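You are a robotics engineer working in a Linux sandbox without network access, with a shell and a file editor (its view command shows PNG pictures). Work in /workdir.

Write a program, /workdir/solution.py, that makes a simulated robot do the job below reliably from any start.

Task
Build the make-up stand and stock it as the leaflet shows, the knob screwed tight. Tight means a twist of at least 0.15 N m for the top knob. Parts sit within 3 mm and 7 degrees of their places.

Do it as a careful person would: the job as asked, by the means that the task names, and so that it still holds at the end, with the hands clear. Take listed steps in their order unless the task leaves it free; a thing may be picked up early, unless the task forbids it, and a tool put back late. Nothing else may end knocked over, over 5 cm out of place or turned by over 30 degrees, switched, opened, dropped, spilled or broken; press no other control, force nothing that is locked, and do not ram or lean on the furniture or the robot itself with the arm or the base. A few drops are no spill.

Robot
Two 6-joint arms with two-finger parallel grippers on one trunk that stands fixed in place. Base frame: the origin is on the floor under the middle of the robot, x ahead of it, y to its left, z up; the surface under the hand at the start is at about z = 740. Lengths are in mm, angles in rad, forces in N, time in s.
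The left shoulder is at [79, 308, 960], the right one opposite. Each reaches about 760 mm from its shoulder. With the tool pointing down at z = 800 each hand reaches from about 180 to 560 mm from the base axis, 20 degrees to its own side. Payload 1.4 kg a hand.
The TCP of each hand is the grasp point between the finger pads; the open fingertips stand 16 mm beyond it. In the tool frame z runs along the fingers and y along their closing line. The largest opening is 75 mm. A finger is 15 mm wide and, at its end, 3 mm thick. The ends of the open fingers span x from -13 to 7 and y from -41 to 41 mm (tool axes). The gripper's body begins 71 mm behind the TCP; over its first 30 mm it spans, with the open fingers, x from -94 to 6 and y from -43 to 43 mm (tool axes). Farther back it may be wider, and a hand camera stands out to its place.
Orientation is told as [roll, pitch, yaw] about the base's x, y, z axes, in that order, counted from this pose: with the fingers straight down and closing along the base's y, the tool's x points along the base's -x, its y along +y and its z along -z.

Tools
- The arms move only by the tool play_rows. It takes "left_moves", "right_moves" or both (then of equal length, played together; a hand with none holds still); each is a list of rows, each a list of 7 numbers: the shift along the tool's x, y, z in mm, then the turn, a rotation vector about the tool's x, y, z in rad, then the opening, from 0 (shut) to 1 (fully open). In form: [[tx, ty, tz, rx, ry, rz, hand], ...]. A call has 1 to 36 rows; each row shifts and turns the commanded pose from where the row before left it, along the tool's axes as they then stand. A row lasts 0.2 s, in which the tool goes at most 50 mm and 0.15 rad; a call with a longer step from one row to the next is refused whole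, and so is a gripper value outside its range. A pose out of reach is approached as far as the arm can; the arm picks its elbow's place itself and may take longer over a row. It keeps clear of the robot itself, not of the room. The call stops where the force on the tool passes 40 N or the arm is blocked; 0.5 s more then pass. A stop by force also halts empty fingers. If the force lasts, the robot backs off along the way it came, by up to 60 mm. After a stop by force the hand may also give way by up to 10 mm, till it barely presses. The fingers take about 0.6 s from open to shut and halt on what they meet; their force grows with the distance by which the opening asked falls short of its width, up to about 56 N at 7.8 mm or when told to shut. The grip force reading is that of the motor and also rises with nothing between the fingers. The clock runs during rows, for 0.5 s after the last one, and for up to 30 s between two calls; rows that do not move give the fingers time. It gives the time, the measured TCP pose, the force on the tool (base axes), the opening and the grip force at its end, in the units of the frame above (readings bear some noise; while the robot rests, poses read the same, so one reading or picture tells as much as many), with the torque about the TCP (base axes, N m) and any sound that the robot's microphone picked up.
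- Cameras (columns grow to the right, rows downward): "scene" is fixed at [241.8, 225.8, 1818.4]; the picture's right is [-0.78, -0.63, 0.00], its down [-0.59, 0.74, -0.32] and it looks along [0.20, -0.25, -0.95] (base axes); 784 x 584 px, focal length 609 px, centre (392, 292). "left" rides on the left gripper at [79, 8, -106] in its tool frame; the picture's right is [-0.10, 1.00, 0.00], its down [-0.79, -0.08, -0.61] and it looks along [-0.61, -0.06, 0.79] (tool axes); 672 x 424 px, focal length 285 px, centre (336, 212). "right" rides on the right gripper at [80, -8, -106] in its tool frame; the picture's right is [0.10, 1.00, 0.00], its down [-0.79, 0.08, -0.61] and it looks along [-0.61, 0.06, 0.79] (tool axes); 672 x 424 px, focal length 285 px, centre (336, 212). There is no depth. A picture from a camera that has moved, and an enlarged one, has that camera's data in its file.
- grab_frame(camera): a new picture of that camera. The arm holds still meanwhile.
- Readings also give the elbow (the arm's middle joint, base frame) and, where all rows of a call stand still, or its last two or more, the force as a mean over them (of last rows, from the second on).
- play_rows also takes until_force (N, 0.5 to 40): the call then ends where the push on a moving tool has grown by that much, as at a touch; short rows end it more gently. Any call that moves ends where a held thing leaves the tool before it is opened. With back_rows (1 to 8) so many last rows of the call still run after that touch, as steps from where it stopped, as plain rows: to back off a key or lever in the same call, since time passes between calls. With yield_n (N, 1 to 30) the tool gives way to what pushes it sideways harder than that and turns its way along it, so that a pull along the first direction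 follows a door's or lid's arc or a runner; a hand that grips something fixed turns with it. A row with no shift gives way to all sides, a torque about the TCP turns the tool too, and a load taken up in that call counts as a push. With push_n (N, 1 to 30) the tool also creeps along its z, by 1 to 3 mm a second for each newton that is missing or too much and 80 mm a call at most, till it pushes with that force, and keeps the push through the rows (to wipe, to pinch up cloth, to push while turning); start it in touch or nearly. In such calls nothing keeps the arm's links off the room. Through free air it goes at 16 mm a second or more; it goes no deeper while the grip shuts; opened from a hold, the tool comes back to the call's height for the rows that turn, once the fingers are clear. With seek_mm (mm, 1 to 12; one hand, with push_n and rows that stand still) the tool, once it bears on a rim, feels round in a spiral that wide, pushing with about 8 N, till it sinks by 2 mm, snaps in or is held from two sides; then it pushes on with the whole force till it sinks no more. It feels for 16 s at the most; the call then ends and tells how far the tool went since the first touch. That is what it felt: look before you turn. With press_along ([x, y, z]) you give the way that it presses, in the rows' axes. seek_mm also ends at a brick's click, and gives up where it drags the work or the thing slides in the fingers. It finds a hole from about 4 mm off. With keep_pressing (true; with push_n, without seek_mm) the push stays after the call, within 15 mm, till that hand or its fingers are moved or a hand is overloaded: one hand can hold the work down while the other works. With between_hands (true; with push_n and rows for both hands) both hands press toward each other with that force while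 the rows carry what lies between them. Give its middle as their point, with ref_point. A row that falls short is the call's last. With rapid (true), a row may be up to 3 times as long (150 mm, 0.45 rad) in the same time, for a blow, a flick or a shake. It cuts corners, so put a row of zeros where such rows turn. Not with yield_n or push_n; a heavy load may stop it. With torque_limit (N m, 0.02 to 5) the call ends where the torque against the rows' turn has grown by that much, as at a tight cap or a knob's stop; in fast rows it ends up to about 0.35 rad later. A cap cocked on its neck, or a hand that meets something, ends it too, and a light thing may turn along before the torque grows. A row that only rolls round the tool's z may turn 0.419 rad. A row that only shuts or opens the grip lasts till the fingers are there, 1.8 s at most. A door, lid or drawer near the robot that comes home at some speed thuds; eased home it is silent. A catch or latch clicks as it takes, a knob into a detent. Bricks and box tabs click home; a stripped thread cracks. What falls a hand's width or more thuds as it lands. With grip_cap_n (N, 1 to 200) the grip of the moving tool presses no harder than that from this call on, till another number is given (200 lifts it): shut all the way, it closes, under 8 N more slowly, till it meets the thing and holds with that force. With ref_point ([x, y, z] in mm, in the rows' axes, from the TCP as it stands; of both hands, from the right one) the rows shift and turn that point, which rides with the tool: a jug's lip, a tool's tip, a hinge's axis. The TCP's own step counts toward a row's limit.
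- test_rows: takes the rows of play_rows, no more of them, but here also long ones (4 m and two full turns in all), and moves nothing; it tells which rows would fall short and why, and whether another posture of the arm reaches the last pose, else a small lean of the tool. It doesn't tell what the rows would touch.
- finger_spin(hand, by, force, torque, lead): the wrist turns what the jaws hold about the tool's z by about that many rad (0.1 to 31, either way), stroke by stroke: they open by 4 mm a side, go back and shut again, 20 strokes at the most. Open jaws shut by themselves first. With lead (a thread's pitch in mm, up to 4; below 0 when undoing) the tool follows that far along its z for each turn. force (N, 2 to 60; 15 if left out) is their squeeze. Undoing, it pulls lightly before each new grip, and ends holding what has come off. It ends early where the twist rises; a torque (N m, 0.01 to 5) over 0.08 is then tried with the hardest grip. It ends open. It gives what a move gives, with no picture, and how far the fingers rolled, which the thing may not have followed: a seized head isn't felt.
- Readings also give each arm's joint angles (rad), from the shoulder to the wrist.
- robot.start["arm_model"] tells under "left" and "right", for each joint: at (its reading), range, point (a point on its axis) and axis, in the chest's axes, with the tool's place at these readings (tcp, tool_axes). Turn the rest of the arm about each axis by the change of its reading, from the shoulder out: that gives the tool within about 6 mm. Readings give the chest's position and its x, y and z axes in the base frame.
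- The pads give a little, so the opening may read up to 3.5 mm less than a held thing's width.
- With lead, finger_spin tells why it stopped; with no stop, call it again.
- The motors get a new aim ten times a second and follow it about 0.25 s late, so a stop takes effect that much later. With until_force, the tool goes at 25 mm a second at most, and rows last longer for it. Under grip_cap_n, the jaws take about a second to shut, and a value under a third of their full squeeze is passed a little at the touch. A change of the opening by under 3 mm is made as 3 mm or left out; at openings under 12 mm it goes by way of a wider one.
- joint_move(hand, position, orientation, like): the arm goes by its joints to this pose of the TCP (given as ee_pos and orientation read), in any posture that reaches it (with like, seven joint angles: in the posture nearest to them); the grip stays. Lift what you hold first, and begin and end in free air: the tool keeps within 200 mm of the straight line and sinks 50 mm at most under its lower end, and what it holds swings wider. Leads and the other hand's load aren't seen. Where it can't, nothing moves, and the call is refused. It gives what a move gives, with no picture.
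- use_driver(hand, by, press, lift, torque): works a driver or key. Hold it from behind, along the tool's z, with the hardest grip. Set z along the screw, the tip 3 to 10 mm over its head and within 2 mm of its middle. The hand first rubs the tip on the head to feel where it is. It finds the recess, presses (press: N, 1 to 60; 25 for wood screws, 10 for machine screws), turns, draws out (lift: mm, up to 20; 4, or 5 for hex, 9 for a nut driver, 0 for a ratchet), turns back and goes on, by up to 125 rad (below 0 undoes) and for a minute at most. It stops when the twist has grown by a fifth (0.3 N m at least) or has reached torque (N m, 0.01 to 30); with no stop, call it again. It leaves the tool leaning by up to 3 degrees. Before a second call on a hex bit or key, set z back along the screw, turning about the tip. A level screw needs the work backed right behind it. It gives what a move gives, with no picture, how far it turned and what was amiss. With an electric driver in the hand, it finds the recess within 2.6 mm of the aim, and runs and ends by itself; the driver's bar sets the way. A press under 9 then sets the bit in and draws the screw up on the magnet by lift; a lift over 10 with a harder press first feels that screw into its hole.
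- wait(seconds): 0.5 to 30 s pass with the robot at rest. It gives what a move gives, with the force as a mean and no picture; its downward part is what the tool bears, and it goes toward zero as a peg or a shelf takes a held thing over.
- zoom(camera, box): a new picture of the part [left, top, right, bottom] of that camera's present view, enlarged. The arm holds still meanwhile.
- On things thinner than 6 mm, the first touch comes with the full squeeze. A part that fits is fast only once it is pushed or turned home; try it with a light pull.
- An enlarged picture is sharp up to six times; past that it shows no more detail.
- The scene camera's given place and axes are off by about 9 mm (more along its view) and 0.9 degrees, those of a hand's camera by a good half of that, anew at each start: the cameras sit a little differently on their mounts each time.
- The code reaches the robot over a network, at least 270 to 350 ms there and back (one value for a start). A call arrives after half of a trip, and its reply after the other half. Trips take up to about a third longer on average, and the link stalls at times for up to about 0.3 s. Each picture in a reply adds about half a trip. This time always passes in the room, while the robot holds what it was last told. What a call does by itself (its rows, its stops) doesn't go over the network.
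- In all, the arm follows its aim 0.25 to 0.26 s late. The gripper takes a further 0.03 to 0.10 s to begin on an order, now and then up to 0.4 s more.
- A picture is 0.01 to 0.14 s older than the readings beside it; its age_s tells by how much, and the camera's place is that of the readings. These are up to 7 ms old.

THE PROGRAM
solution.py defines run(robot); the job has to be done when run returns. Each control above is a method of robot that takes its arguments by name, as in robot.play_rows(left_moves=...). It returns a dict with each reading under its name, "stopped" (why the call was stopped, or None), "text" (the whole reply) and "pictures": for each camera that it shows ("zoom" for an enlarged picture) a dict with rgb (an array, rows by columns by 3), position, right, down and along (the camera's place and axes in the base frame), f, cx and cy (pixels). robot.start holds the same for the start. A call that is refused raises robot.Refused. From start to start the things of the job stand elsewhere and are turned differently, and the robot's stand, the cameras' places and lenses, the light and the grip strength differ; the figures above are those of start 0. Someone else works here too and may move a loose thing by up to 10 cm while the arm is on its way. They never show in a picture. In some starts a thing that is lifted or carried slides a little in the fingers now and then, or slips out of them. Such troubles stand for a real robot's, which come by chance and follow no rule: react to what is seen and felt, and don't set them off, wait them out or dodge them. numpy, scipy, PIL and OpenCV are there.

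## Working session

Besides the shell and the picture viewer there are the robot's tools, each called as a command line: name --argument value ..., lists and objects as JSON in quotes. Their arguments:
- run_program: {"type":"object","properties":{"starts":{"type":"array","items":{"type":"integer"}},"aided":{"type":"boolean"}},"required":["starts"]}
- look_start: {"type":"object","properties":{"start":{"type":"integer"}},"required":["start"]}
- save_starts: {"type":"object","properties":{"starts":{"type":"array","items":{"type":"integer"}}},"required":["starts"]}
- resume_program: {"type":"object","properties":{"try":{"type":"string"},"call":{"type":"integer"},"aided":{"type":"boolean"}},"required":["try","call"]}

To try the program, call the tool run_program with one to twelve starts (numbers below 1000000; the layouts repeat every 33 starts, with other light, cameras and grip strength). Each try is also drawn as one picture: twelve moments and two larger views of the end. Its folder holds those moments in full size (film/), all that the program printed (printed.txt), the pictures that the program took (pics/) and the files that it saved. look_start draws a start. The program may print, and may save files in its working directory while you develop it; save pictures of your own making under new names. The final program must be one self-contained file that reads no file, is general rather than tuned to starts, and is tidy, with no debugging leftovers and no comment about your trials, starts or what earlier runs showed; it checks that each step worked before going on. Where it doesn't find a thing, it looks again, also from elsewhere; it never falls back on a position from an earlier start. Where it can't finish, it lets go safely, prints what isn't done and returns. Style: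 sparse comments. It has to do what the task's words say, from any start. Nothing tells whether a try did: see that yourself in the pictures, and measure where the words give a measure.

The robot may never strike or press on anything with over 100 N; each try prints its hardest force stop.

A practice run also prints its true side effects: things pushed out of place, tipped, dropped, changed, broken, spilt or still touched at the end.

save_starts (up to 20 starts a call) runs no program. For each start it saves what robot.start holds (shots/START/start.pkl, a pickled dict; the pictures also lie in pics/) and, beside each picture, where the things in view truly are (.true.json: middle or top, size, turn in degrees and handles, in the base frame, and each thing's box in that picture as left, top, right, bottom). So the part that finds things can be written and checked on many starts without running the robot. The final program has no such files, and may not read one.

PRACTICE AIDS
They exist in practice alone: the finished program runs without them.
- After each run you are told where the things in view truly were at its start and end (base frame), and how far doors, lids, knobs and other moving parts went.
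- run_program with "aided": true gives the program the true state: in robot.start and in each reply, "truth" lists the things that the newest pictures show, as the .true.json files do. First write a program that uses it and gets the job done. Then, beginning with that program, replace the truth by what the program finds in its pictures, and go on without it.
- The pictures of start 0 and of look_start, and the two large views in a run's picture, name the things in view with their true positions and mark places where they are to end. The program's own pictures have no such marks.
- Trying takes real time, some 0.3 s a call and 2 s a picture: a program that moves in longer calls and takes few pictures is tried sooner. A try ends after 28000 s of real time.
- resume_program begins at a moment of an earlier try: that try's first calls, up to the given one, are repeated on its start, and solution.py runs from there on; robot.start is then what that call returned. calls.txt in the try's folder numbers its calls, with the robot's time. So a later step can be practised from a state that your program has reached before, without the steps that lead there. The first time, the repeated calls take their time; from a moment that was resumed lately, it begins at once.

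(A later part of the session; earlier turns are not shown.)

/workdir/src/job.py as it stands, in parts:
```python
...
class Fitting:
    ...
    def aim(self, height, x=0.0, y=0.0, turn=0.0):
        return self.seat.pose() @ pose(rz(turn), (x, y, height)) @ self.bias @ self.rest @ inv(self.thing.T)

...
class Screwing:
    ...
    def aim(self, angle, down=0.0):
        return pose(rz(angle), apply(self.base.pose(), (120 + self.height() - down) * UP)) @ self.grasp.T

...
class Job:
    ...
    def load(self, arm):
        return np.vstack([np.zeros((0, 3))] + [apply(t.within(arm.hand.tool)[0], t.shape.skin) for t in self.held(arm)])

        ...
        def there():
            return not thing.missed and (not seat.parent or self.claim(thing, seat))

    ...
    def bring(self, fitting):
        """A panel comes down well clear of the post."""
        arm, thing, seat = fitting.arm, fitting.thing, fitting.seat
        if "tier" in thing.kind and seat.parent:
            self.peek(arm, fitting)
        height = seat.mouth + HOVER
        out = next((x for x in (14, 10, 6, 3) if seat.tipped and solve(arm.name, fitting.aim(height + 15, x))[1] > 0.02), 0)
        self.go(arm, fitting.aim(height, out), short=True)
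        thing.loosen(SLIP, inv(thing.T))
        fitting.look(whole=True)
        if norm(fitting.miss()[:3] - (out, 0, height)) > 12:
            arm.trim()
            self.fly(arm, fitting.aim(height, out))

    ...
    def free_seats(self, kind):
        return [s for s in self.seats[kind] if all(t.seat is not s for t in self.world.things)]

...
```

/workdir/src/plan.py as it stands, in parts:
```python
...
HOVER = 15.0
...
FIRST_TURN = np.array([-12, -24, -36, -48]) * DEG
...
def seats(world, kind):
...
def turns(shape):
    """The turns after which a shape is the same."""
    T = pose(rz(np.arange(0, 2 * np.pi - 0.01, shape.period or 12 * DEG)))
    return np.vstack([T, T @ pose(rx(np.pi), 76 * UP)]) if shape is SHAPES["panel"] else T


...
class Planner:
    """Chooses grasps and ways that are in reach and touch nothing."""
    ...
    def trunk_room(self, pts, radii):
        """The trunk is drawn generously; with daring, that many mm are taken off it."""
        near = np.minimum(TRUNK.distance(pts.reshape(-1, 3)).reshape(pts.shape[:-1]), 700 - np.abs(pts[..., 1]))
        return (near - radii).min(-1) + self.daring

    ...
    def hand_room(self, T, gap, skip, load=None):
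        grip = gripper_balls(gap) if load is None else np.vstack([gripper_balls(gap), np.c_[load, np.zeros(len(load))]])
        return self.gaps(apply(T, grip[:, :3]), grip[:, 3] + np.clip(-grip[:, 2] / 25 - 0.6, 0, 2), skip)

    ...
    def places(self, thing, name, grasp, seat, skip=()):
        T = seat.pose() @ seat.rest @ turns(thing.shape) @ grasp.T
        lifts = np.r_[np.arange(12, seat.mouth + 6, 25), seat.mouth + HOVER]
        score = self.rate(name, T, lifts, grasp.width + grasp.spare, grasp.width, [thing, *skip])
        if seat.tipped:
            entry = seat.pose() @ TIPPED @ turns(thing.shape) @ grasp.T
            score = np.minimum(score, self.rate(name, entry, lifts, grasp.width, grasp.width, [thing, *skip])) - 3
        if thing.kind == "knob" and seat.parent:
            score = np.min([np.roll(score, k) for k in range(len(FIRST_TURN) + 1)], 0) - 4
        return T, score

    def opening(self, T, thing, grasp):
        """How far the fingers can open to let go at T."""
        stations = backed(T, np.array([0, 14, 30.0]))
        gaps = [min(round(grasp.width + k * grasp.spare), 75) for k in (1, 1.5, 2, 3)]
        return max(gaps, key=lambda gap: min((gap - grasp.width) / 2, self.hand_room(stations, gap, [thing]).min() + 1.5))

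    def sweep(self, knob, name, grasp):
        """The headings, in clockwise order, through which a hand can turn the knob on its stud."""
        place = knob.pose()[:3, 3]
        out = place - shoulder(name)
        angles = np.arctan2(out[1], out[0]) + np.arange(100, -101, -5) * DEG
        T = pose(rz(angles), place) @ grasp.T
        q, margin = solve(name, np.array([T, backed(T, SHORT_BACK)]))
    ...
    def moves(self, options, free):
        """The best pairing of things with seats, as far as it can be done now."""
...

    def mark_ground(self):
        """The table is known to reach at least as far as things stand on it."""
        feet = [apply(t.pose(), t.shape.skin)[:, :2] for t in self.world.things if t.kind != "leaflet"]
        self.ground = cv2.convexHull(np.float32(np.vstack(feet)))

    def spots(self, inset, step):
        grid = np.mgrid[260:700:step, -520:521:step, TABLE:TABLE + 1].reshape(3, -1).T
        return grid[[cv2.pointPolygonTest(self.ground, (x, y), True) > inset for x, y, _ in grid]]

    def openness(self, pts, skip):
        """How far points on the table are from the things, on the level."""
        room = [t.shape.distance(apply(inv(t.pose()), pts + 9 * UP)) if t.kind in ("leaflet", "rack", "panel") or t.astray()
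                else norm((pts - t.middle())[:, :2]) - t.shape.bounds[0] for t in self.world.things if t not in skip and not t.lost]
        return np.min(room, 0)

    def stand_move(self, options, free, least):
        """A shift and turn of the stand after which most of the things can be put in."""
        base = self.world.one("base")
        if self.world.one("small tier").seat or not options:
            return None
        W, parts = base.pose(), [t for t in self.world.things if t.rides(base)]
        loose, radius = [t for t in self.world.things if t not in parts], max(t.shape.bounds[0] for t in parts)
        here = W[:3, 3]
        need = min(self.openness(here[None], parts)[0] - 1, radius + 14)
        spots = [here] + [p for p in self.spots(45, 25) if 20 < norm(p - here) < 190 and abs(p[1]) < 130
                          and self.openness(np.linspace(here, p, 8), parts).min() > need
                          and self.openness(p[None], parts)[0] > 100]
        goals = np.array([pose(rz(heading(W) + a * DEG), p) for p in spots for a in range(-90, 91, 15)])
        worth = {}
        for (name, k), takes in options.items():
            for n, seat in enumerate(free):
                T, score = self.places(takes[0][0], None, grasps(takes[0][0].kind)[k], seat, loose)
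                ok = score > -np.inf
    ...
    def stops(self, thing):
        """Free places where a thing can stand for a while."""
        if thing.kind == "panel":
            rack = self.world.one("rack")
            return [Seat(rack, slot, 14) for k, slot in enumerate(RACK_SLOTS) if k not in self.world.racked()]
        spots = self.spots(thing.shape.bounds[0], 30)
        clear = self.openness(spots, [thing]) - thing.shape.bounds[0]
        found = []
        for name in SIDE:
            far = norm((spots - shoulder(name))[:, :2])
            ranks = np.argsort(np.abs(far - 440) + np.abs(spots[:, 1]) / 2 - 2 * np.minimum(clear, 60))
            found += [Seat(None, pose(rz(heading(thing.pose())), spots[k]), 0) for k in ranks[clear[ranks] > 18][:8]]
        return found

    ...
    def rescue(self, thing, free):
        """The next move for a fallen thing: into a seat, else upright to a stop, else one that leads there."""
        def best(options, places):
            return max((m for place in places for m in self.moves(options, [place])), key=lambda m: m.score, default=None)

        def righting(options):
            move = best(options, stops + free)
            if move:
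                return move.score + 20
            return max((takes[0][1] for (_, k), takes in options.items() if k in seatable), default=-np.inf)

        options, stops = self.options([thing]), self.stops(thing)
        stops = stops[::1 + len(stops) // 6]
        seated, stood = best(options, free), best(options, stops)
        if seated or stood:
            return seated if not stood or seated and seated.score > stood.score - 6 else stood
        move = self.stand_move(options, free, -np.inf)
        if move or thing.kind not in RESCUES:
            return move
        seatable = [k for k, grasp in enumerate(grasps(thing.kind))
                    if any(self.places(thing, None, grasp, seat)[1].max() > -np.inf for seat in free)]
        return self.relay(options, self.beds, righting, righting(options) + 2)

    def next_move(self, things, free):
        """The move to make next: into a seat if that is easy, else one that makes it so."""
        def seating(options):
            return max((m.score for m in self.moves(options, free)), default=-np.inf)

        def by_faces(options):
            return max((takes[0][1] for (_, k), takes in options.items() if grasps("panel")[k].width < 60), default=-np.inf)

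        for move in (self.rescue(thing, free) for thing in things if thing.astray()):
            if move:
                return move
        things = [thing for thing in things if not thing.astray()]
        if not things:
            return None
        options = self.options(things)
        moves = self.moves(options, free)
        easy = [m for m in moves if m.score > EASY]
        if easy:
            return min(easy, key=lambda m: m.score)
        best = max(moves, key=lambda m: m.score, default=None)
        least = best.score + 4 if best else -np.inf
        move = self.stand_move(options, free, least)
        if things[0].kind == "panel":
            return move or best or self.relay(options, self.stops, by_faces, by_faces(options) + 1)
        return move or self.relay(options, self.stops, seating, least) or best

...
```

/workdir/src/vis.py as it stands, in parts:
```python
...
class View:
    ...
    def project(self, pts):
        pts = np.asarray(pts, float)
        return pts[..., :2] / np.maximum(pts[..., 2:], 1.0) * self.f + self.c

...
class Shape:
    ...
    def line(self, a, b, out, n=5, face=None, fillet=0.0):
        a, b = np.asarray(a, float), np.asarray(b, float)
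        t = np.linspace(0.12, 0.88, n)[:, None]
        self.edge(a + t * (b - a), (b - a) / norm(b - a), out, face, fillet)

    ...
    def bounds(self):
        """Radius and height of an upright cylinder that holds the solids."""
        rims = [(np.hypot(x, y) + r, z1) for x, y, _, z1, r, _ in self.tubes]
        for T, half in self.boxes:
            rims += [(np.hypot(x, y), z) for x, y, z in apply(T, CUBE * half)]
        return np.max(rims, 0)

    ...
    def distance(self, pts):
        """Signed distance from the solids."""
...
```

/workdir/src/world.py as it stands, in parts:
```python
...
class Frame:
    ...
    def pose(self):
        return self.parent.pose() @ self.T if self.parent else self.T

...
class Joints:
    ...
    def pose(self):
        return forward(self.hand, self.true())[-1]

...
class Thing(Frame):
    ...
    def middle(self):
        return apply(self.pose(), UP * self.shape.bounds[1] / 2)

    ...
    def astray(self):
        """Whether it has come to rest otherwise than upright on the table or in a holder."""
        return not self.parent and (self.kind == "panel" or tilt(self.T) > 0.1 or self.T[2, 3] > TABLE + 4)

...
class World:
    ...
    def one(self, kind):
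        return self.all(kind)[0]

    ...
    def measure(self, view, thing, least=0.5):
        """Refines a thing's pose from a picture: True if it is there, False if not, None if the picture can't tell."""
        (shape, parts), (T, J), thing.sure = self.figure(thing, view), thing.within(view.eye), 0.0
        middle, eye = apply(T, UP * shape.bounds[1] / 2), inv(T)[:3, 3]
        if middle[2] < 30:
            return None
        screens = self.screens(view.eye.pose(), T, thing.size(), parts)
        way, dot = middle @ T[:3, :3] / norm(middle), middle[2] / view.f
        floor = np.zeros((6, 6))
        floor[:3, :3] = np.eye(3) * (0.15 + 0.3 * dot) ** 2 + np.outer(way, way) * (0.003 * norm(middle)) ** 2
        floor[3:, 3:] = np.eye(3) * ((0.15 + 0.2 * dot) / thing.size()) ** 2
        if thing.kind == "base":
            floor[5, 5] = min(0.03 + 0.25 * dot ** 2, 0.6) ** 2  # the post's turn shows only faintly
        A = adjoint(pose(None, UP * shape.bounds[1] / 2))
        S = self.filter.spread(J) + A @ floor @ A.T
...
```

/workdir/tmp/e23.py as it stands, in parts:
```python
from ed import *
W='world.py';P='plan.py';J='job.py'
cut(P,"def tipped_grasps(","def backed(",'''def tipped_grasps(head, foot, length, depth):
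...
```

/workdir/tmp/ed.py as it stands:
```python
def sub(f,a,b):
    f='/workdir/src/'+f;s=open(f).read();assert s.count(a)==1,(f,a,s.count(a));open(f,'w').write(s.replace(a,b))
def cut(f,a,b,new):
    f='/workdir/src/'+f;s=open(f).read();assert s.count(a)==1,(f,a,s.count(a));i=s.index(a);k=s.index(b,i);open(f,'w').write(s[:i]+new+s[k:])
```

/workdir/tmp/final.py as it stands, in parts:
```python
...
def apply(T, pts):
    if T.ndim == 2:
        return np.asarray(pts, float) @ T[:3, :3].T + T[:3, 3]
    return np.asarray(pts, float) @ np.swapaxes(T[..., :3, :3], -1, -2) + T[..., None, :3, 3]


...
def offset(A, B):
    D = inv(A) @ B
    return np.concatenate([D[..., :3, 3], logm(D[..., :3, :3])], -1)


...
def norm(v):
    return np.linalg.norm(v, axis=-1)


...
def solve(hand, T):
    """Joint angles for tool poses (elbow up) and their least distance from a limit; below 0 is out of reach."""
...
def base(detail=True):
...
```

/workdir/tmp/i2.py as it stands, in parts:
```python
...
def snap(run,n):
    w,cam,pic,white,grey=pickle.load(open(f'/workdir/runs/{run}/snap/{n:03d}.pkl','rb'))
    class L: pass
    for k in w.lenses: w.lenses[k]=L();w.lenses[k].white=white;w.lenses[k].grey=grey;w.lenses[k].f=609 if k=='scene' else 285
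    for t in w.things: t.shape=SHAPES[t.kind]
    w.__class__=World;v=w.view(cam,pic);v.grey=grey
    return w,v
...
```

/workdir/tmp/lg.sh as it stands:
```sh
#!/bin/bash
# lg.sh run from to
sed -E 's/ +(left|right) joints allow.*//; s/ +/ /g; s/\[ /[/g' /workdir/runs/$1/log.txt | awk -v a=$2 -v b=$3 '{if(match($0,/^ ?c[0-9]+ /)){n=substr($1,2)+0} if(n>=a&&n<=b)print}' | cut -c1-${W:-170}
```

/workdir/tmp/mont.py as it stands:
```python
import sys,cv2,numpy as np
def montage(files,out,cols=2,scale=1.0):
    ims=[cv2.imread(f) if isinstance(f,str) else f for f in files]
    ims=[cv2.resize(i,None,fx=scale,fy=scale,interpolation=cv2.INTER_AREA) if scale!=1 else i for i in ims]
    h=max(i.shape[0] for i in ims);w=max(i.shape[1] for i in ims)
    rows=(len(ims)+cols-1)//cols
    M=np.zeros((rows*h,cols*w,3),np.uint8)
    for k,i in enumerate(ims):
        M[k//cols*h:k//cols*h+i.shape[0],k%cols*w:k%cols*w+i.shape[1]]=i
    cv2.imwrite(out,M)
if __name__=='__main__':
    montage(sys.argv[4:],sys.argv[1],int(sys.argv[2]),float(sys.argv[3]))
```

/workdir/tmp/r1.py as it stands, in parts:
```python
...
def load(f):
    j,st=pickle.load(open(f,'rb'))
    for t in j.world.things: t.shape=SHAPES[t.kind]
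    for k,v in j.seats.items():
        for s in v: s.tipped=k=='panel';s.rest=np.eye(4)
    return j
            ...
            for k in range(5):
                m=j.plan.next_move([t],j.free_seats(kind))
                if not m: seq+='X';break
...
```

```bash
cd /workdir; W=190 tmp/lg.sh 037_start49 205 248 | cut -c1-190; W=150 tmp/lg.sh 037_start49 311 330 | cut -c1-150
```

```text
 c205 t376 play l n11 [341.3 344.6 823.2] F [-0.3 0.4 2.6] tz 0.05 gap 53.1 0.0 
 p88 left f285 lar:0.93/146/s2/d1.8 rac:0.98/52/s0/d0.6 pan:0.84/32/s1/d0.6 jar:0.83/71/s1/d0.6 jar:0.76/94/s1/d0.5 jar:0.47/32/s0/d0.0 var:0.59/46/s0/d0.1
## c206 t376 seen True [-0.1 0.1 -0. ]
 c207 t378 play l n4 [337.2 342.2 802.5] F [1.1 -0.1 1.9] tz 0.06 gap 53.1 0.1 
 p89 left f744 jar:0.77/96/s1/d0.6
 c209 t381 play l n5 [336.8 341.1 772.3] F [-1.6 0. 1.8] tz 0.05 gap 53.1 0.0 
## c209 t381 at grasp [1.6 0.2 -0.2] [0.1 0.1 -0. ]
 c210 t382 play l n1 [337. 341.4 772.3] F [1.4 -0.2 3.2] tz 0.05 gap 37.2 56.4 
## c210 t382 gap 37.2 of 39
 c211 t384 play l n6 [332. 341.2 797.3] F [1.6 0.2 -2.7] tz 0.08 gap 37.2 56.1 
 p90 left f627 jar*:0.59/51/s0/d0.4
 c213 t388 play l n12 [461.4 205. 898.8] F [-1.1 -0.1 -0.2] tz 0.03 gap 0.0 43.0 stopped in row 7 (left hand): the held thing left the tool; the commanded pose is now the measured one heard:
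## c213 t388 TROUBLE stopped in row 7 (left hand): the held thing left the tool; the commanded pose is now the measured one
 p91 left f285 lar:0.92/197/s0/d0.7 rac:0.80/186/s1/d1.2 sma:1.00/15/s0/d0.4 bas:0.82/83/s1/d0.4 pan:0.98/61/s1/d0.3 pan:0.79/53/s1/d0.4 jar:0.80/96/s0/d0.3 lip:0.86/83/s0/d0.4
 c215 t390 join l n0 [461.8 205.1 899.2] F [-2. 0.6 -0.7] tz -0.01 gap 0.0 43.4 
 c216 t392 play l n9 [355.8 219.9 936.1] F [5.5 -0.2 1.7] tz 0.06 gap 12.0 0.0 
 p92 left f285 lar:0.87/247/s1/d0.6 rac:0.89/114/s1/d0.9 sma:0.97/399/s1/d0.9 bas:0.86/106/s1/d0.4 kno:1.00/50/s0/d0.5 pan:0.98/55/s1/d0.4 pan:0.89/53/s1/d0.5 pan:1.00/31/s1/d0.4 pan:0.94/33
 c218 t395 play l n5 [409.9 248.4 864.5] F [-4.9 0. -0.1] tz 0.06 gap 74.7 0.1 
 p93 left f285 lar:0.90/183/s2/d1.5 rac:0.93/70/s1/d0.9 sma:0.95/157/s0/d0.4 bas:0.87/105/s0/d0.1 pan:1.00/55/s2/d0.6 pan:0.85/46/s0/d0.3 pan:1.00/28/s0/d0.2 jar:0.84/95/s0/d0.5 lip:0.75/32/
## c220 t395 examine 0.68/1 0.57/2 0.56/2 0.43/19 0.03/89 0.03/89 0.01/89 -0.02/82
 c221 t402 play l n9 [391.2 182.1 883.2] F [4.5 -0.9 -0.7] tz -0.05 gap 74.7 0.0 
 p95 left f285 lar:0.89/121/s2/d1.4 rac:0.84/150/s1/d0.8 bas:0.93/76/s1/d0.3 pan:1.00/34/s1/d0.2 pan:0.98/57/s1/d0.6 pan:0.87/23/s1/d0.4 jar:0.84/87/s0/d0.4 lip:0.86/35/s1/d0.7
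## c223 t402 examine 0.74/0 0.74/0 0.72/0 0.70/0 0.67/1 0.49/1 0.15/20 -0.03/84
 c224 t412 play l n15 [439.9 278.4 859.5] F [-5.4 -0.9 0.1] tz 0.06 gap 74.7 0.1 
 p97 left f285 lar:0.82/217/s2/d1.4 pan:0.91/35/s0/d0.5 pan:0.97/32/s0/d0.2 jar:0.85/95/s0/d0.6 var:0.86/86/s0/d0.2 var:0.83/86/s0/d0.4 var:0.83/86/s0/d0.3 lip:0.85/40/s0/d0.5 lip:0.88/96/s1
## c226 t412 examine 0.71/0 0.70/0 0.70/0 0.70/0 0.70/0 0.69/0 0.63/0 0.12/18
## c226 t412 found jar [466.2 264.3 759. ] 0.002328133970199418
 c227 t422 play l n21 [90.6 531. 989. ] F [0.4 4.7 1.9] tz -0.06 gap 74.7 0.1 
 p99 scene f1861 lar:0.98/48/s1/d1.3 sma:1.00/501/s2/d5.8 bas:0.94/31/s0/d0.3 kno:0.98/48/s0/d0.3 pan:1.00/26/s0/d0.3 pan:1.00/31/s0/d0.1 var:0.86/86/s0/d0.4 var:0.84/88/s0/d0.6 var:0.89/79/
 p100 scene f1667 lar:0.96/312/s2/d4.9 sma:1.00/502/s1/d4.8 bas:0.95/109/s0/d0.2 kno:0.98/48/s0/d0.2 pan:1.00/55/s1/d0.3 pan:1.00/53/s0/d0.3 pan:0.88/43/s0/d0.2 pan:0.94/36/s0/d0.4 jar:0.82/
 p101 scene f1423 lar:0.93/351/s1/d4.4 rac:0.98/101/s0/d1.0 sma:0.99/501/s1/d2.9 bas:0.85/107/s0/d0.5 kno:1.00/48/s0/d0.1 pan:1.00/55/s0/d0.2 pan:1.00/53/s0/d0.2 pan:0.88/43/s0/d0.1 pan:1.00
 p102 scene f1280 lar:0.91/351/s1/d4.6 rac:0.99/190/s1/d0.4 sma:0.99/164/s0/d1.7 bas:0.88/106/s0/d0.6 pan:1.00/55/s0/d0.4 pan:1.00/53/s0/d0.1 pan:0.88/43/s0/d0.2 pan:0.97/36/s0/d0.2 jar:0.80
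CHECKPOINT 231 real 782
 p103 scene f950 lar:0.85/351/s1/d3.7 rac:0.99/190/s0/d1.3 sma:0.98/501/s0/d0.1 bas:0.82/106/s1/d1.1 kno:0.96/48/s0/d0.3 jar:0.79/97/s0/d1.0 jar:0.77/96/s0/d1.0 var:0.90/86/s0/d0.8 var:0.88/
## c232 t422 MOVE jar [466.3 264.1] left lean 0 score 26 to [482.2 150.3 758. ]
 c233 t432 play l n17 [467.2 252.1 823.9] F [-8.3 0.6 1. ] tz -0.06 gap 52.8 0.0 
 p104 left f285 lar:0.88/214/s2/d1.3 rac:1.00/28/s1/d0.7 bas:0.82/39/s0/d0.1 pan:1.00/21/s0/d0.3 pan:0.98/53/s0/d0.2 pan:0.95/37/s0/d0.4 jar:0.74/93/s0/d0.1 lip:1.00/31/s1/d0.7
## c234 t432 seen True [-0. 0.1 -0. ]
 c235 t435 play l n4 [465.3 253. 804.4] F [-2.5 0.6 2.5] tz -0.05 gap 52.8 0.1 
 p105 left f814 jar:0.74/93/s0/d0.4
 c237 t437 play l n6 [465.5 253.9 771.3] F [1.9 -0.4 1.1] tz -0.01 gap 52.8 0.1 
## c237 t437 at grasp [0.6 0.7 1.2] [-0.1 0.4 -0.4]
 c238 t439 play l n1 [464.8 254.3 770.1] F [2.7 -0.2 1.6] tz -0.01 gap 37.2 56.1 
## c238 t439 gap 37.2 of 39
 c239 t441 play l n7 [459.4 255.1 792.2] F [1.3 0.1 -4.1] tz -0.02 gap 37.2 56.1 
 p106 left f669 jar*:0.58/48/s2/d1.4
 c241 t446 play l n13 [477.5 138.6 836. ] F [0.7 1. 2.3] tz -0.04 gap 37.2 55.8 
 p107 left f285 lar:0.75/251/s3/d2.0 rac:0.85/181/s3/d1.9 bas:0.87/130/s1/d0.3 pan:1.00/20/s0/d0.1 pan:0.72/58/s0/d0.1 pan:0.97/37/s1/d0.4 pan:1.00/23/s0/d0.0 jar:0.73/15/s0/d0.2 jar*:0.11/4
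## c242 t446 look False True [0.2 0.9 46.6] [0.1 0.1 -0.3]
 c243 t448 play l n3 [478.1 138.3 808.8] F [-0.5 -0.1 1.8] tz -0.04 gap 37.2 56.6 
 c244 t450 play l n5 [479.6 138.6 798.6] F [-0.2 0.3 2.4] tz -0.07 gap 37.2 55.9 
 p108 left f670 lar:0.77/69/s1/d0.6 bas:0.93/73/s4/d0.4 jar*:0.05/21/s0/d0.0
## c245 t450 look False True [0.7 -0.3 9.1] [-0. -0. 0.1]
 c246 t452 play l n5 [479.1 139. 796.6] F [-0.3 1.3 14.8] tz -0.06 gap 37.2 55.9 
 p109 left f676 lar:0.70/69/s3/d1.3 bas:0.87/70/s4/d0.7 jar*:0.00/20/s0/d0.2
## c247 t452 look False True [0.9 -0.1 7.7] [0. 0.1 0.2]
## c247 t452 again
 c248 t455 play l n7 [480. 138.4 799.9] F [-3.2 1.1 2. ] tz -0.03 gap 37.2 55.6 
 c312 t578 play l n3 [479.6 139.8 811.8] F [-2.4 0.5 1.4] tz -0.04 gap 37.2 56.4 
 c313 t579 play l n5 [480. 139.9 801.5] F [0.4 -1. 2.8] tz -0.04 gap 37.2 56.1 
 p139 left f670 lar:0.81/75/s1/d1.0 bas:0.89/82/s3/d0.3 jar*:0.30/20/s1/d0.9
## c314 t579 look False True [-0.4 -0.7 9.9] [-0.2 -0.2 -0.3]
 c315 t582 play l n5 [480.7 140.1 791.9] F [-0.7 0.6 2.5] tz -0.04 gap 37.2 55.9 
 p140 left f688 lar:0.76/59/s0/d0.8 lar:0.76/59/s0/d0.8 bas:0.96/75/s1/d1.1
## c316 t582 look False True [-0.4 -0.4 -0.3] [-0.1 -0.2 -0.2]
 c317 t584 play l n1 [480. 140.4 790.7] F [-0.1 -0.2 2.8] tz -0.04 gap 46.2 0.1 
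 c318 t586 play l n7 [476.7 140.9 835.1] F [0.3 0.6 -2.6] tz -0.08 gap 46.2 0.1 
 p141 left f285 lar:0.80/237/s3/d1.4 bas:0.85/130/s0/d0.3 pan:0.90/21/s0/d0.1 pan:0.77/57/s0/d0.2 pan:1.00/37/s0/d0.1 pan:1.00/23/s0/d0.1 jar:0.54/81/
## c319 t586 put [0.2 -0.4 0.1] [-0.3 -1. -0.2]
 c320 t590 play l n11 [385.6 89.5 907.4] F [5.3 -4.4 0.9] tz 0.02 gap 75.0 0.0 
 p142 left f285 lar:0.81/171/s1/d1.8 bas:0.93/106/s1/d0.2 pan:0.83/48/s0/d0.1 pan:0.88/43/s0/d0.4 pan:1.00/27/s0/d0.1 pan:0.90/50/s0/d0.5 jar:0.67/84/
## c321 t590 confirm 0.00 [0.2 -0.4 0.1]
 c322 t595 play l n16 [458.1 170.1 885.3] F [-6.2 0.8 -0.5] tz 0.09 gap 75.0 0.1 
 p143 left f331 lar:0.88/266/s1/d1.2 bas:0.97/62/s0/d0.1 pan:0.98/51/s0/d0.4 pan:0.95/61/s1/d0.5 pan:1.00/43/s1/d0.5 jar:0.67/95/s1/d1.8
## c323 t595 confirm 0.67 [-0.7 -1.6 -0.1]
CHECKPOINT 323 real 1081
 p144 scene f952 lar:0.78/173/s0/d1.1 rac:0.99/190/s0/d1.1 bas:0.87/55/s0/d0.7 kno:0.98/48/s0/d0.2 jar:0.74/80/s0/d0.6 var:0.91/86/s0/d1.1 var:0.85/88
## c324 t595 MOVE jar [589.7 171.2] left lean 42 score 33 to [402.5 149.6 758.1]
 c325 t600 play l n9 [560.2 179.1 811.5] F [-0.1 -0.3 2.4] tz 0.0 gap 53.1 0.1 
 p145 left f285 lar:0.85/68/s3/d1.8 pan:0.97/30/s2/d0.6 jar:0.66/97/s0/d0.1 jar:0.72/82/s2/d0.6 lip:0.86/96/s1/d0.8
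## c326 t600 seen True [-0. -0.1 0. ]
 c327 t602 play l n4 [570.5 171.4 794. ] F [-6.9 1.9 1.8] tz -0.01 gap 53.1 0.1 
 p146 left f698 jar:0.61/96/s5/d2.8
 c329 t605 play l n5 [586.9 154.2 774.1] F [-6.8 1.5 2.9] tz -0.06 gap 53.1 0.0 
## c329 t605 at grasp [-2.2 -3.6 1.2] [0.7 -0.6 -0. ]
 c330 t607 play l n7 [588.7 156.8 775.6] F [-7. 0.6 2.7] tz -0.06 gap 53.1 0.2 
## c330 t607 at grasp [-3.2 -0.5 -0. ] [-0.1 -0.5 -0. ]
```

```bash
cd /workdir; python tmp/mont.py tmp/m.png 2 1.0 runs/037_start49/ov/{106,107,108,109,139,140}.jpg
```

```text
(no output)
```

View /workdir/tmp/m.png

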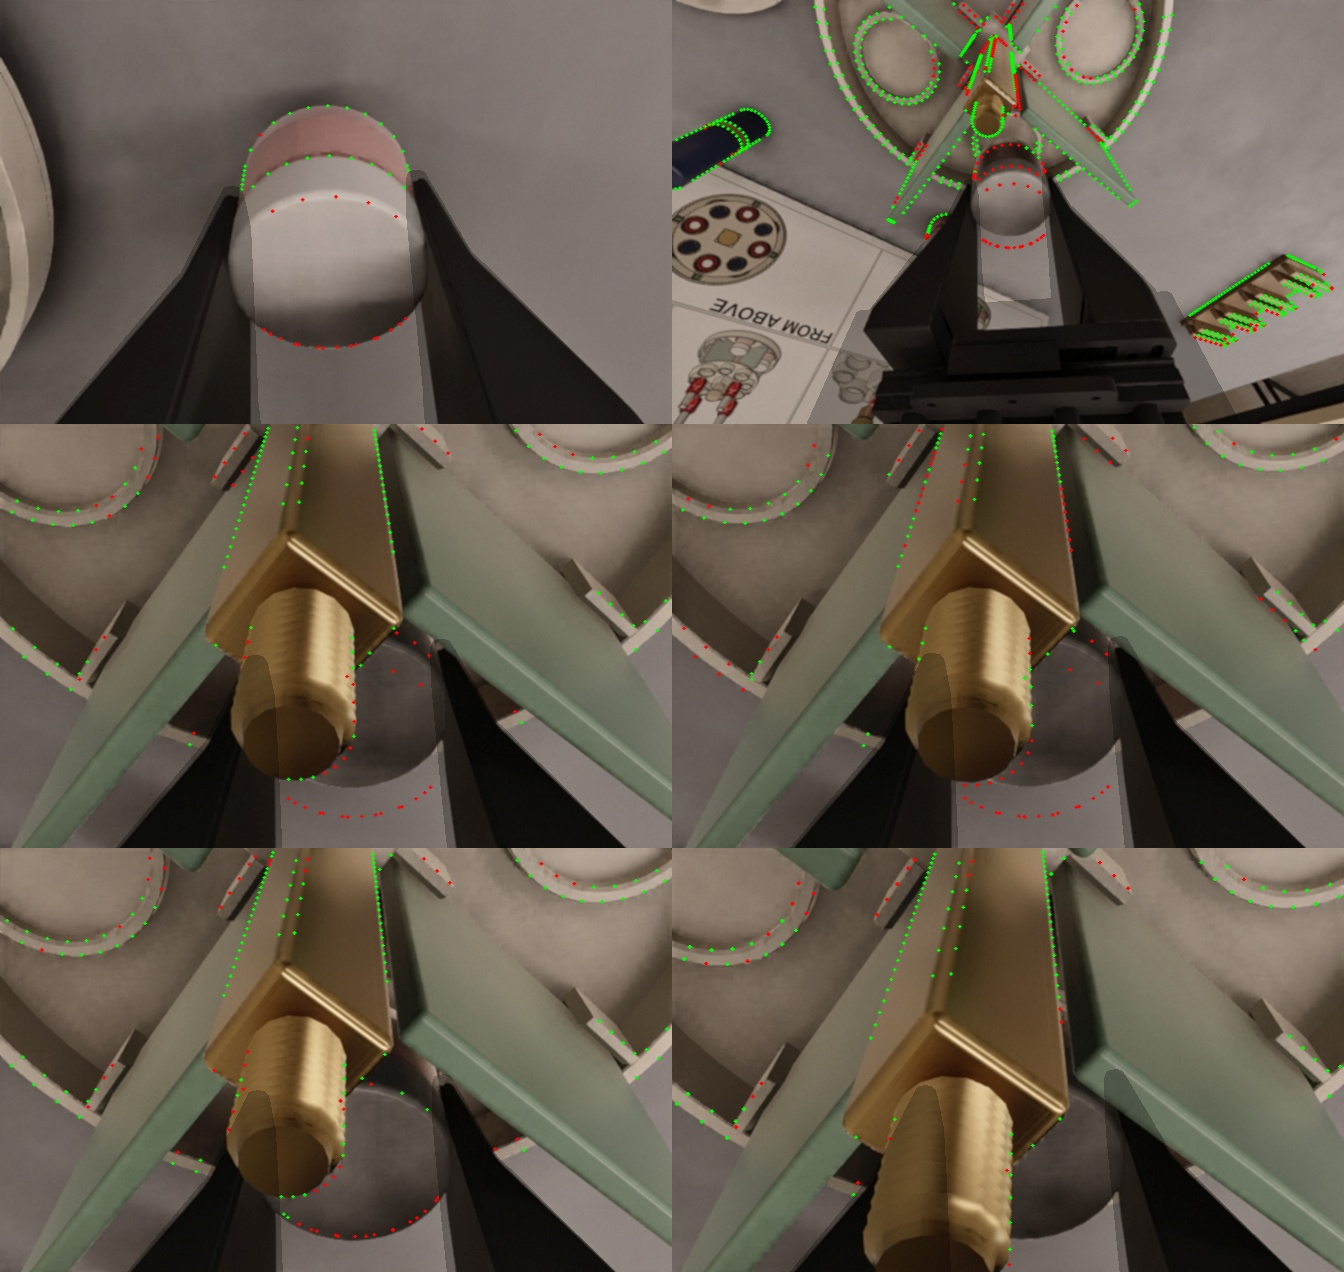

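```bash
cd /workdir; cp -r src src_v8; sed -i "s/    for t in j.world.things: t.shape=SHAPES\[t.kind\]/    for t in j.world.things: t.shape=SHAPES[t.kind]\n    j.plan.daring=0/" tmp/r1.py
cd tmp; (OMP_NUM_THREADS=1 timeout 500 python r1.py 1 5 lie varnish > r1a.txt 2>&1 &  OMP_NUM_THREADS=1 timeout 500 python r1.py 1 5 lie lipstick > r1b.txt 2>&1; wait); cat r1a.txt r1b.txt
```

```text
varnish bS bS S S S S S bS bS bS bS S bS S S S S S bS S S S S bS S
lipstick bS bS bS S S S S bS bS S S S X(660,20,r662,o81) S S S bS S bS S S S S bS S
```

```bash
cd /workdir; cat > tmp/e1.py <<'E'
from ed import *
sub('plan.py','''        if thing.kind == "knob" and seat.parent:
            score = np.min([np.roll(score, k) for k in range(len(FIRST_TURN) + 1)], 0) - 4
        return T, score
''','''        if thing.kind == "knob" and seat.parent:
            score = np.min([np.roll(score, k) for k in range(len(FIRST_TURN) + 1)], 0) - 4
        if seat.parent and not self.daring and not self.in_view(T[0], seat):
            score[:] = -np.inf
        if thing.kind == "large tier" and seat.parent and self.crowded(seat.parent, thing, skip):
            score[:] = -np.inf
        return T, score

    def in_view(self, T, seat):
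        """Whether a hand's camera at T looks at a seat from above."""
        return (T @ self.world.hands["left"].eye.T)[2, 3] > seat.pose()[2, 3]

    def crowded(self, base, tier, skip):
        """Whether something stands where the tier is to come down."""
        return self.openness(base.pose()[None, :3, 3], [base, tier, *skip]).min() < tier.shape.bounds[0]
''')
sub('plan.py','''        return np.min(room, 0)
''','''        return np.min([np.full(len(pts), np.inf)] + room, 0)
''')
sub('plan.py','''        """The trunk is drawn generously; with daring, that many mm are taken off it."""
''','''        """The trunk is drawn generously; when nothing else is left, daring takes some mm off it."""
''')
sub('job.py','''        """A panel comes down well clear of the post."""
        arm, thing, seat = fitting.arm, fitting.thing, fitting.seat
''','''        """A panel comes down as far from the post as reach and room allow."""
        def possible(out):
            room = self.plan.hand_room(fitting.aim(height, out)[None], round(arm.hand.gap), [thing], self.load(arm))[0]
            return room > 7 and solve(arm.name, fitting.aim(height + 15, out))[1] > 0.02

        arm, thing, seat, height = fitting.arm, fitting.thing, fitting.seat, fitting.seat.mouth + HOVER
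''')
sub('job.py','''        height = seat.mouth + HOVER
        out = next((x for x in (14, 10, 6, 3) if seat.tipped and solve(arm.name, fitting.aim(height + 15, x))[1] > 0.02), 0)
''','''        out = next((x for x in (14, 10, 6, 3) if seat.tipped and possible(x)), 0)
''')
sub('world.py','''        if middle[2] < 30:
            return None
''','''        if middle[2] < 30 or "tier" in thing.kind and eye[2] < 15:
            return None
''')
E
PYTHONPATH=/workdir/tmp python tmp/e1.py
cd tmp; sed -i 's/m=j.plan.next_move(\[t\],j.free_seats(kind))/m=j.plan.next_move([t],j.free_seats(kind))\n                if not m: j.plan.daring=10;seq+="!";m=j.plan.next_move([t],j.free_seats(kind));j.plan.daring=0/' r1.py; (OMP_NUM_THREADS=1 timeout 550 python r1.py 1 5 lie varnish > r1a.txt 2>&1 &  OMP_NUM_THREADS=1 timeout 550 python r1.py 1 5 lie lipstick > r1b.txt 2>&1; wait); cat r1a.txt r1b.txt
```

```text
varnish bS bS S S S S S bS bS bS bS S bS bS S bS S S bS bS bS S S bS S
lipstick bS bS bS S S S S bS bS S S S !X(660,20,r662,o81) S S bS bS S bS bS bS S S bS S
```

```bash
cd /workdir/tmp; cat > w8.py <<'E'
from i2 import *
import glob
for d in sorted(glob.glob('/workdir/runs/03[67]_*')):
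    n=sorted(int(f.split('/')[-1][:-4]) for f in glob.glob(d+'/ck/*'))[0]
    j,_=pickle.load(open(f'{d}/ck/{n}.pkl','rb'));w=j.world;j.plan.daring=0
    for t in w.things: t.shape=SHAPES[t.kind]
    b,t=w.one('base'),w.one('large tier')
    m=j.plan.next_move([t],j.free_seats('large tier'))
    print(d[-11:],'%.0f'%j.plan.openness(b.pose()[None,:3,3],[b,t])[0],m.thing.kind,end=' | ')
print()
# crowd the base with a jar and plan
j,_=pickle.load(open('/workdir/runs/037_start45/ck/20.pkl','rb'));w=j.world;j.plan.daring=0
for t in w.things: t.shape=SHAPES[t.kind]
b,t=w.one('base'),w.one('large tier');v=min(w.all('varnish'),key=lambda v:norm(v.middle()-b.middle()))
v.T[:2,3]=b.T[:2,3]+(v.T[:2,3]-b.T[:2,3])*0.85
m=j.plan.next_move([t],j.free_seats('large tier'));print(m and (m.thing.kind,m.seat.T[:3,3],b.T[:3,3]))
w,view=snap('037_start45',47)
j,_=pickle.load(open('/workdir/runs/037_start45/ck/94.pkl','rb'));j.plan.daring=0
seat=j.seats['panel'][0];h=w.hands['left'];p=[t for t in w.things if t.parent is h.tool][0]
S=min((w.one('large tier').pose()@s.T for s in j.seats['panel']),key=lambda S:norm(S[:3,3]-p.pose()[:3,3]))
pl=Planner(w);rest=min(turns(p.shape),key=lambda r:norm(offset(S@r,p.pose())[3:]))
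for x in(14,10,6,3,0): print(x,pl.hand_room((S@pose(None,(x,0,31.5))@TIPPED@rest@inv(p.T))[None],4,[p],apply(p.T,p.shape.skin)))
E
OMP_NUM_THREADS=1 python w8.py
```

```text
036_start13 98 large tier | Traceback (most recent call last):
  File "/workdir/tmp/w8.py", line 9, in <module>
    print(d[-11:],'%.0f'%j.plan.openness(b.pose()[None,:3,3],[b,t])[0],m.thing.kind,end=' | ')
                                                                       ^^^^^^^
AttributeError: 'NoneType' object has no attribute 'thing'
```

```bash
cd /workdir/tmp; sed -i "s/,m.thing.kind,end/,m and m.thing.kind,end/" w8.py; OMP_NUM_THREADS=1 python w8.py
```

```text
036_start13 98 large tier | 036_start14 87 None | 036_start37 136 large tier | 036_start40 107 large tier | 036_start43 132 large tier | 036_start48 100 large tier | /036_start5 109 large tier | 036_start51 89 large tier | 037_start13 98 large tier | 037_start34 93 large tier | 037_start35 104 large tier | 037_start38 116 large tier | 037_start39 106 large tier | 037_start44 105 large tier | 037_start45 86 None | 037_start46 98 large tier | 037_start49 100 large tier | 037_start50 96 large tier | 037_start52 90 large tier | 037_start74 105 large tier | 
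None
14 [0.7]
10 [2.8]
6 [5.4]
3 [7.6]
0 [6.3]
```

```bash
cd /workdir/tmp; cat > w9.py <<'E'
from i2 import *
import glob
seen={}
for d in sorted(glob.glob('/workdir/runs/03[2-7]_*')):
    if not glob.glob(d+'/ck/*'): continue
    n=sorted(int(f.split('/')[-1][:-4]) for f in glob.glob(d+'/ck/*'))[0]
    if n>45: continue
    j,_=pickle.load(open(f'{d}/ck/{n}.pkl','rb'));w=j.world
    for t in w.things: t.shape=SHAPES[t.kind]
    b,t=w.one('base'),w.one('large tier')
    rim=b.pose()[:3,3]+np.vstack([rz(np.arange(0,6.28,.02))@(88,0,z) for z in (14,20,30,45,70)])
    r=sorted((round(o.shape.distance(apply(inv(o.pose()),rim)).min(),1),o.kind) for o in w.things if o not in(b,t))
    seen.setdefault(int(d.split('start')[1])%33,[]).append(r[0])
for k in sorted(seen): print(k,[(float(a),b) for a,b in seen[k]])
E
OMP_NUM_THREADS=1 python w9.py
```

```text
0 [(28.5, 'small tier')]
1 [(4.9, 'varnish')]
2 [(19.0, 'small tier'), (19.2, 'small tier')]
3 [(6.1, 'jar'), (5.9, 'jar')]
4 [(48.8, 'varnish'), (48.5, 'varnish')]
5 [(20.1, 'varnish'), (20.9, 'varnish'), (20.8, 'varnish'), (28.5, 'varnish')]
6 [(18.2, 'varnish')]
7 [(21.3, 'small tier'), (21.0, 'small tier'), (21.2, 'small tier')]
8 [(20.1, 'small tier'), (20.0, 'small tier')]
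9 [(25.4, 'varnish'), (25.2, 'varnish')]
10 [(44.6, 'varnish'), (44.1, 'varnish'), (44.3, 'varnish')]
11 [(18.0, 'lipstick'), (17.4, 'lipstick')]
12 [(-1.8, 'varnish')]
13 [(10.1, 'varnish'), (10.0, 'varnish'), (10.0, 'varnish'), (10.4, 'varnish')]
14 [(-0.6, 'jar'), (-0.7, 'jar')]
15 [(12.1, 'varnish'), (12.4, 'varnish'), (12.3, 'varnish')]
16 [(16.3, 'small tier'), (15.4, 'small tier')]
17 [(7.9, 'jar'), (7.7, 'jar'), (7.6, 'jar')]
18 [(1.5, 'varnish'), (1.6, 'varnish'), (0.9, 'varnish')]
19 [(2.5, 'varnish')]
```

```bash
cd /workdir; cat > tmp/e1.py <<'E'
from ed import *
sub('plan.py','''        if thing.kind == "large tier" and seat.parent and self.crowded(seat.parent, thing, skip):
            score[:] = -np.inf
''','')
cut('plan.py','    def crowded(self','    def opening(self','')
sub('plan.py','''        return np.min([np.full(len(pts), np.inf)] + room, 0)
''','''        return np.min(room, 0)
''')
sub('plan.py','''        """The next move for a fallen thing: into a seat, else upright to a stop, else one that leads there."""
        def best(options, places):
            return max((m for place in places for m in self.moves(options, [place])), key=lambda m: m.score, default=None)

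        def righting(options):
            move = best(options, stops + free)
''','''        """The next move for a fallen thing: into a seat, else upright to a stop, else one that leads there."""
        def righting(options):
            move = self.best_move(options, stops + free)
''')
sub('plan.py','seated, stood = best(options, free), best(options, stops)','seated, stood = self.best_move(options, free), self.best_move(options, stops)')
sub('plan.py','''    def mark_ground(self):
''','''    def best_move(self, options, places):
        return max((m for place in places for m in self.moves(options, [place])), key=lambda m: m.score, default=None)

    def mark_ground(self):
''')
sub('plan.py','''    def next_move(self, things, free):
''','''    def make_room(self, tier):
        """A move that sets aside a small thing which stands where the tier is to come down."""
        def beyond_rim(T):
            return norm(T[:2, 3] - self.world.one("base").T[:2, 3]) - tier.shape.bounds[0]

        for thing in self.world.things:
            radius = thing.shape.bounds[0]
            if radius < 25 and not (thing.parent or thing.lost or thing.astray()) and beyond_rim(thing.T) < radius + 1.5:
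                move = self.best_move(self.options([thing]), [stop for stop in self.stops(thing) if beyond_rim(stop.T) > 55])
                if move:
                    return move

    def next_move(self, things, free):
''')
sub('plan.py','''        if not things:
            return None
        options = self.options(things)
''','''        if not things:
            return None
        move = things[0].kind == "large tier" and self.make_room(things[0])
        if move:
            return move
        options = self.options(things)
''')
E
PYTHONPATH=/workdir/tmp python tmp/e1.py; cd tmp; cat > w8.py <<'E'
from i2 import *
import glob
for d in sorted(glob.glob('/workdir/runs/03[2-7]_*')):
    if int(d.split('start')[1])%33 not in(12,14,18,19,1): continue
    n=sorted(int(f.split('/')[-1][:-4]) for f in glob.glob(d+'/ck/*'))[0]
    j,_=pickle.load(open(f'{d}/ck/{n}.pkl','rb'));w=j.world;j.plan.daring=0
    for t in w.things: t.shape=SHAPES[t.kind]
    for v in j.seats.values():
        for s in v: s.rest=np.eye(4)
    b,t=w.one('base'),w.one('large tier');out=[]
    for k in range(3):
        m=j.plan.next_move([t],j.free_seats('large tier'))
        out.append(m and (m.thing.kind,m.hand,int(m.score),m.thing.T[:2,3].round().tolist(),m.seat.pose()[:2,3].round().tolist()))
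        if not m or m.thing is t: break
        m.thing.T=m.seat.T
    print(d[-11:],out)
E
OMP_NUM_THREADS=1 python w8.py
```

```text
032_start18 [('large tier', 'left', 35, [609.0, 329.0], [538.0, 107.0])]
032_start47 [('jar', 'left', 37, [381.0, 75.0], [350.0, 110.0]), ('large tier', 'left', 35, [560.0, 228.0], [484.0, 44.0])]
034_start51 [('large tier', 'left', 35, [610.0, 325.0], [537.0, 103.0])]
036_start14 [('jar', 'left', 37, [381.0, 78.0], [350.0, 110.0]), ('large tier', 'left', 35, [558.0, 232.0], [483.0, 48.0])]
036_start51 [('varnish', 'left', 37, [439.0, 81.0], [410.0, -70.0]), ('large tier', 'left', 35, [613.0, 322.0], [539.0, 100.0])]
037_start34 [('large tier', 'left', 35, [548.0, 282.0], [486.0, 48.0])]
037_start45 [('varnish', 'left', 37, [443.0, 66.0], [350.0, 110.0]), ('large tier', 'left', 35, [591.0, 253.0], [542.0, 55.0])]
037_start52 [('large tier', 'left', 35, [564.0, 247.0], [481.0, 50.0])]
```

```bash
cd /workdir/tmp; cat > w10.py <<'E'
from i2 import *
w,view=snap('037_start45',43)
im=view.rgb[...,::-1].copy();V=inv(w.eyes['scene'].pose())
for x in (300,320,340,360):
    a,b=view.project(apply(V,[(x,-200,740),(x,450,740)])).astype(int);cv2.line(im,tuple(map(int,a)),tuple(map(int,b)),(0,0,255),1)
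cv2.imwrite('m.png',cv2.resize(im[150:560,400:700],None,fx=2.5,fy=2.5))
for t in w.all('jar'): print(t.pose()[:3,3])
E
OMP_NUM_THREADS=1 python w10.py
```

```text
[376.3   7.3 740. ]
[337.4 255.4 740. ]
[374.3 347.8 740. ]
[715.3 423.4 740. ]
```

View /workdir/tmp/m.png

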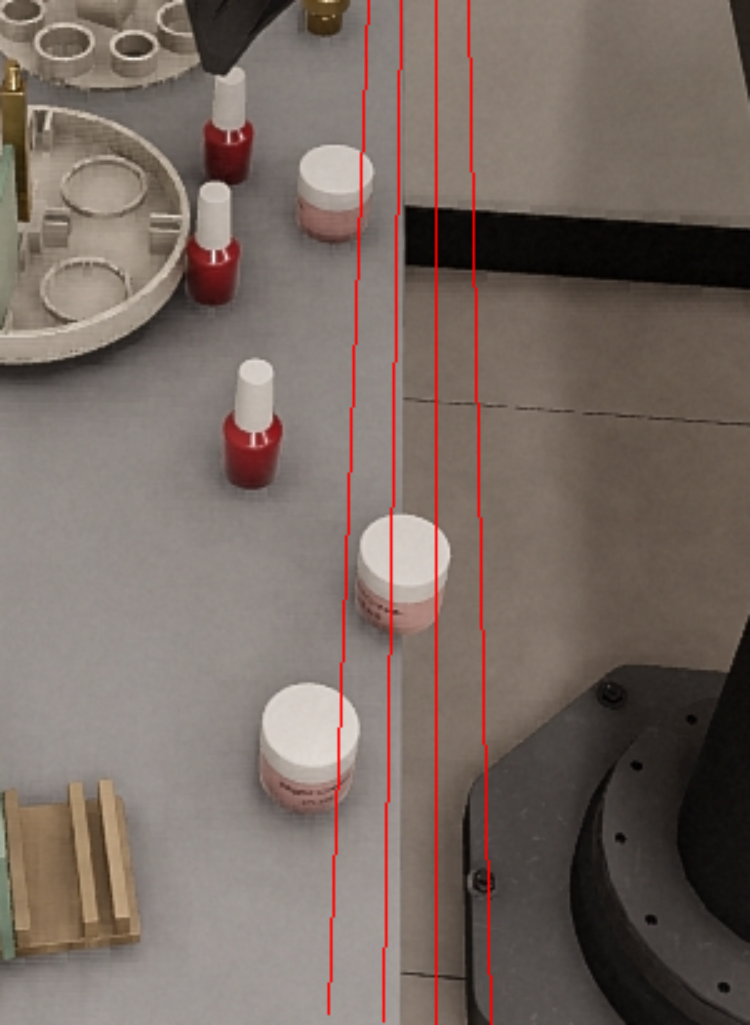

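```bash
cd /workdir; cat tmp/h1.py; cat > tmp/e1.py <<'E'
from ed import *
sub('plan.py','''        """The table is known to reach at least as far as things stand on it."""
        feet = [apply(t.pose(), t.shape.skin)[:, :2] for t in self.world.things if t.kind != "leaflet"]
        self.ground = cv2.convexHull(np.float32(np.vstack(feet)))
''','''        """The table is known to reach as far as the middles of the things on it; their sides may overhang."""
        self.ground = cv2.convexHull(np.float32([t.middle()[:2] for t in self.world.things if t.kind != "leaflet"]))
''')
sub('plan.py','self.spots(45, 25)','self.spots(42, 25)')
sub('plan.py','spots = self.spots(thing.shape.bounds[0], 30)','spots = self.spots(0.6 * thing.shape.bounds[0] + 12, 30)')
E
PYTHONPATH=/workdir/tmp python tmp/e1.py; ls tmp/lay*.pkl | wc -l
```

```text
import sys;sys.path.insert(0,'/workdir/src');sys.path.insert(0,'/workdir/tmp')
from plan import *
import os,pickle,json,time
np.set_printoptions(precision=1,suppress=True,linewidth=170)
class R: pass
def load(s):
    r=R();r.start=pickle.load(open(f'../shots/{s}/start.pkl','rb'));w=World(r)
    for k,T in pickle.load(open(f'lay{s}.pkl','rb')): w.things.append(Thing(w.filter,k,None,T,np.zeros(6)))
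    r=w.one('rack')
    for t in w.all('panel'): t.parent,t.T=r,inv(r.T)@t.T
    return w
if __name__=='__main__':
  for s in map(int,sys.argv[1:]):
    w=load(s);p=Planner(w);p.mark_ground();t=time.time();o=[]
    for kind in('large tier','panel','jar','small tier','knob','varnish','lipstick')[:int(os.environ.get('K',7))]:
        free=seats(w,kind);todo=w.all(kind);oo=[]
        while todo:
            m=p.next_move(todo,free) if len(oo)<12 else None
            if m and not any(m.seat is f for f in free):
                W=m.thing.T;m.thing.T=m.seat.T
                oo.append(f"S[{m.hand[0]}{(m.seat.T-W)[:2,3].round()}{np.degrees(wrap(heading(m.seat.T)-heading(W))):.0f}]" if m.thing.kind=='base' else f"R[{m.hand[0]}{np.degrees(np.pi-tilt(m.grasp.T)):.0f}]");continue
            if m:
                th,seat=m.thing,m.seat
                oo.append(f"{m.hand[0]}{np.degrees(np.pi-tilt(m.grasp.T)):.0f}{'e' if m.grasp.width>60 else ''}:{m.score:.0f}")
            else:
                th,seat=todo[0],free[0];oo.append('X' if p.options([th]) else 'P')
            th.reset(seat.parent,seat.T,np.zeros(6));th.seat=seat;todo.remove(th);free=[f for f in free if f is not seat]
        o.append(' '.join(oo))
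    print(s,'%.0fs'%(time.time()-t),' | '.join(o))
20
```

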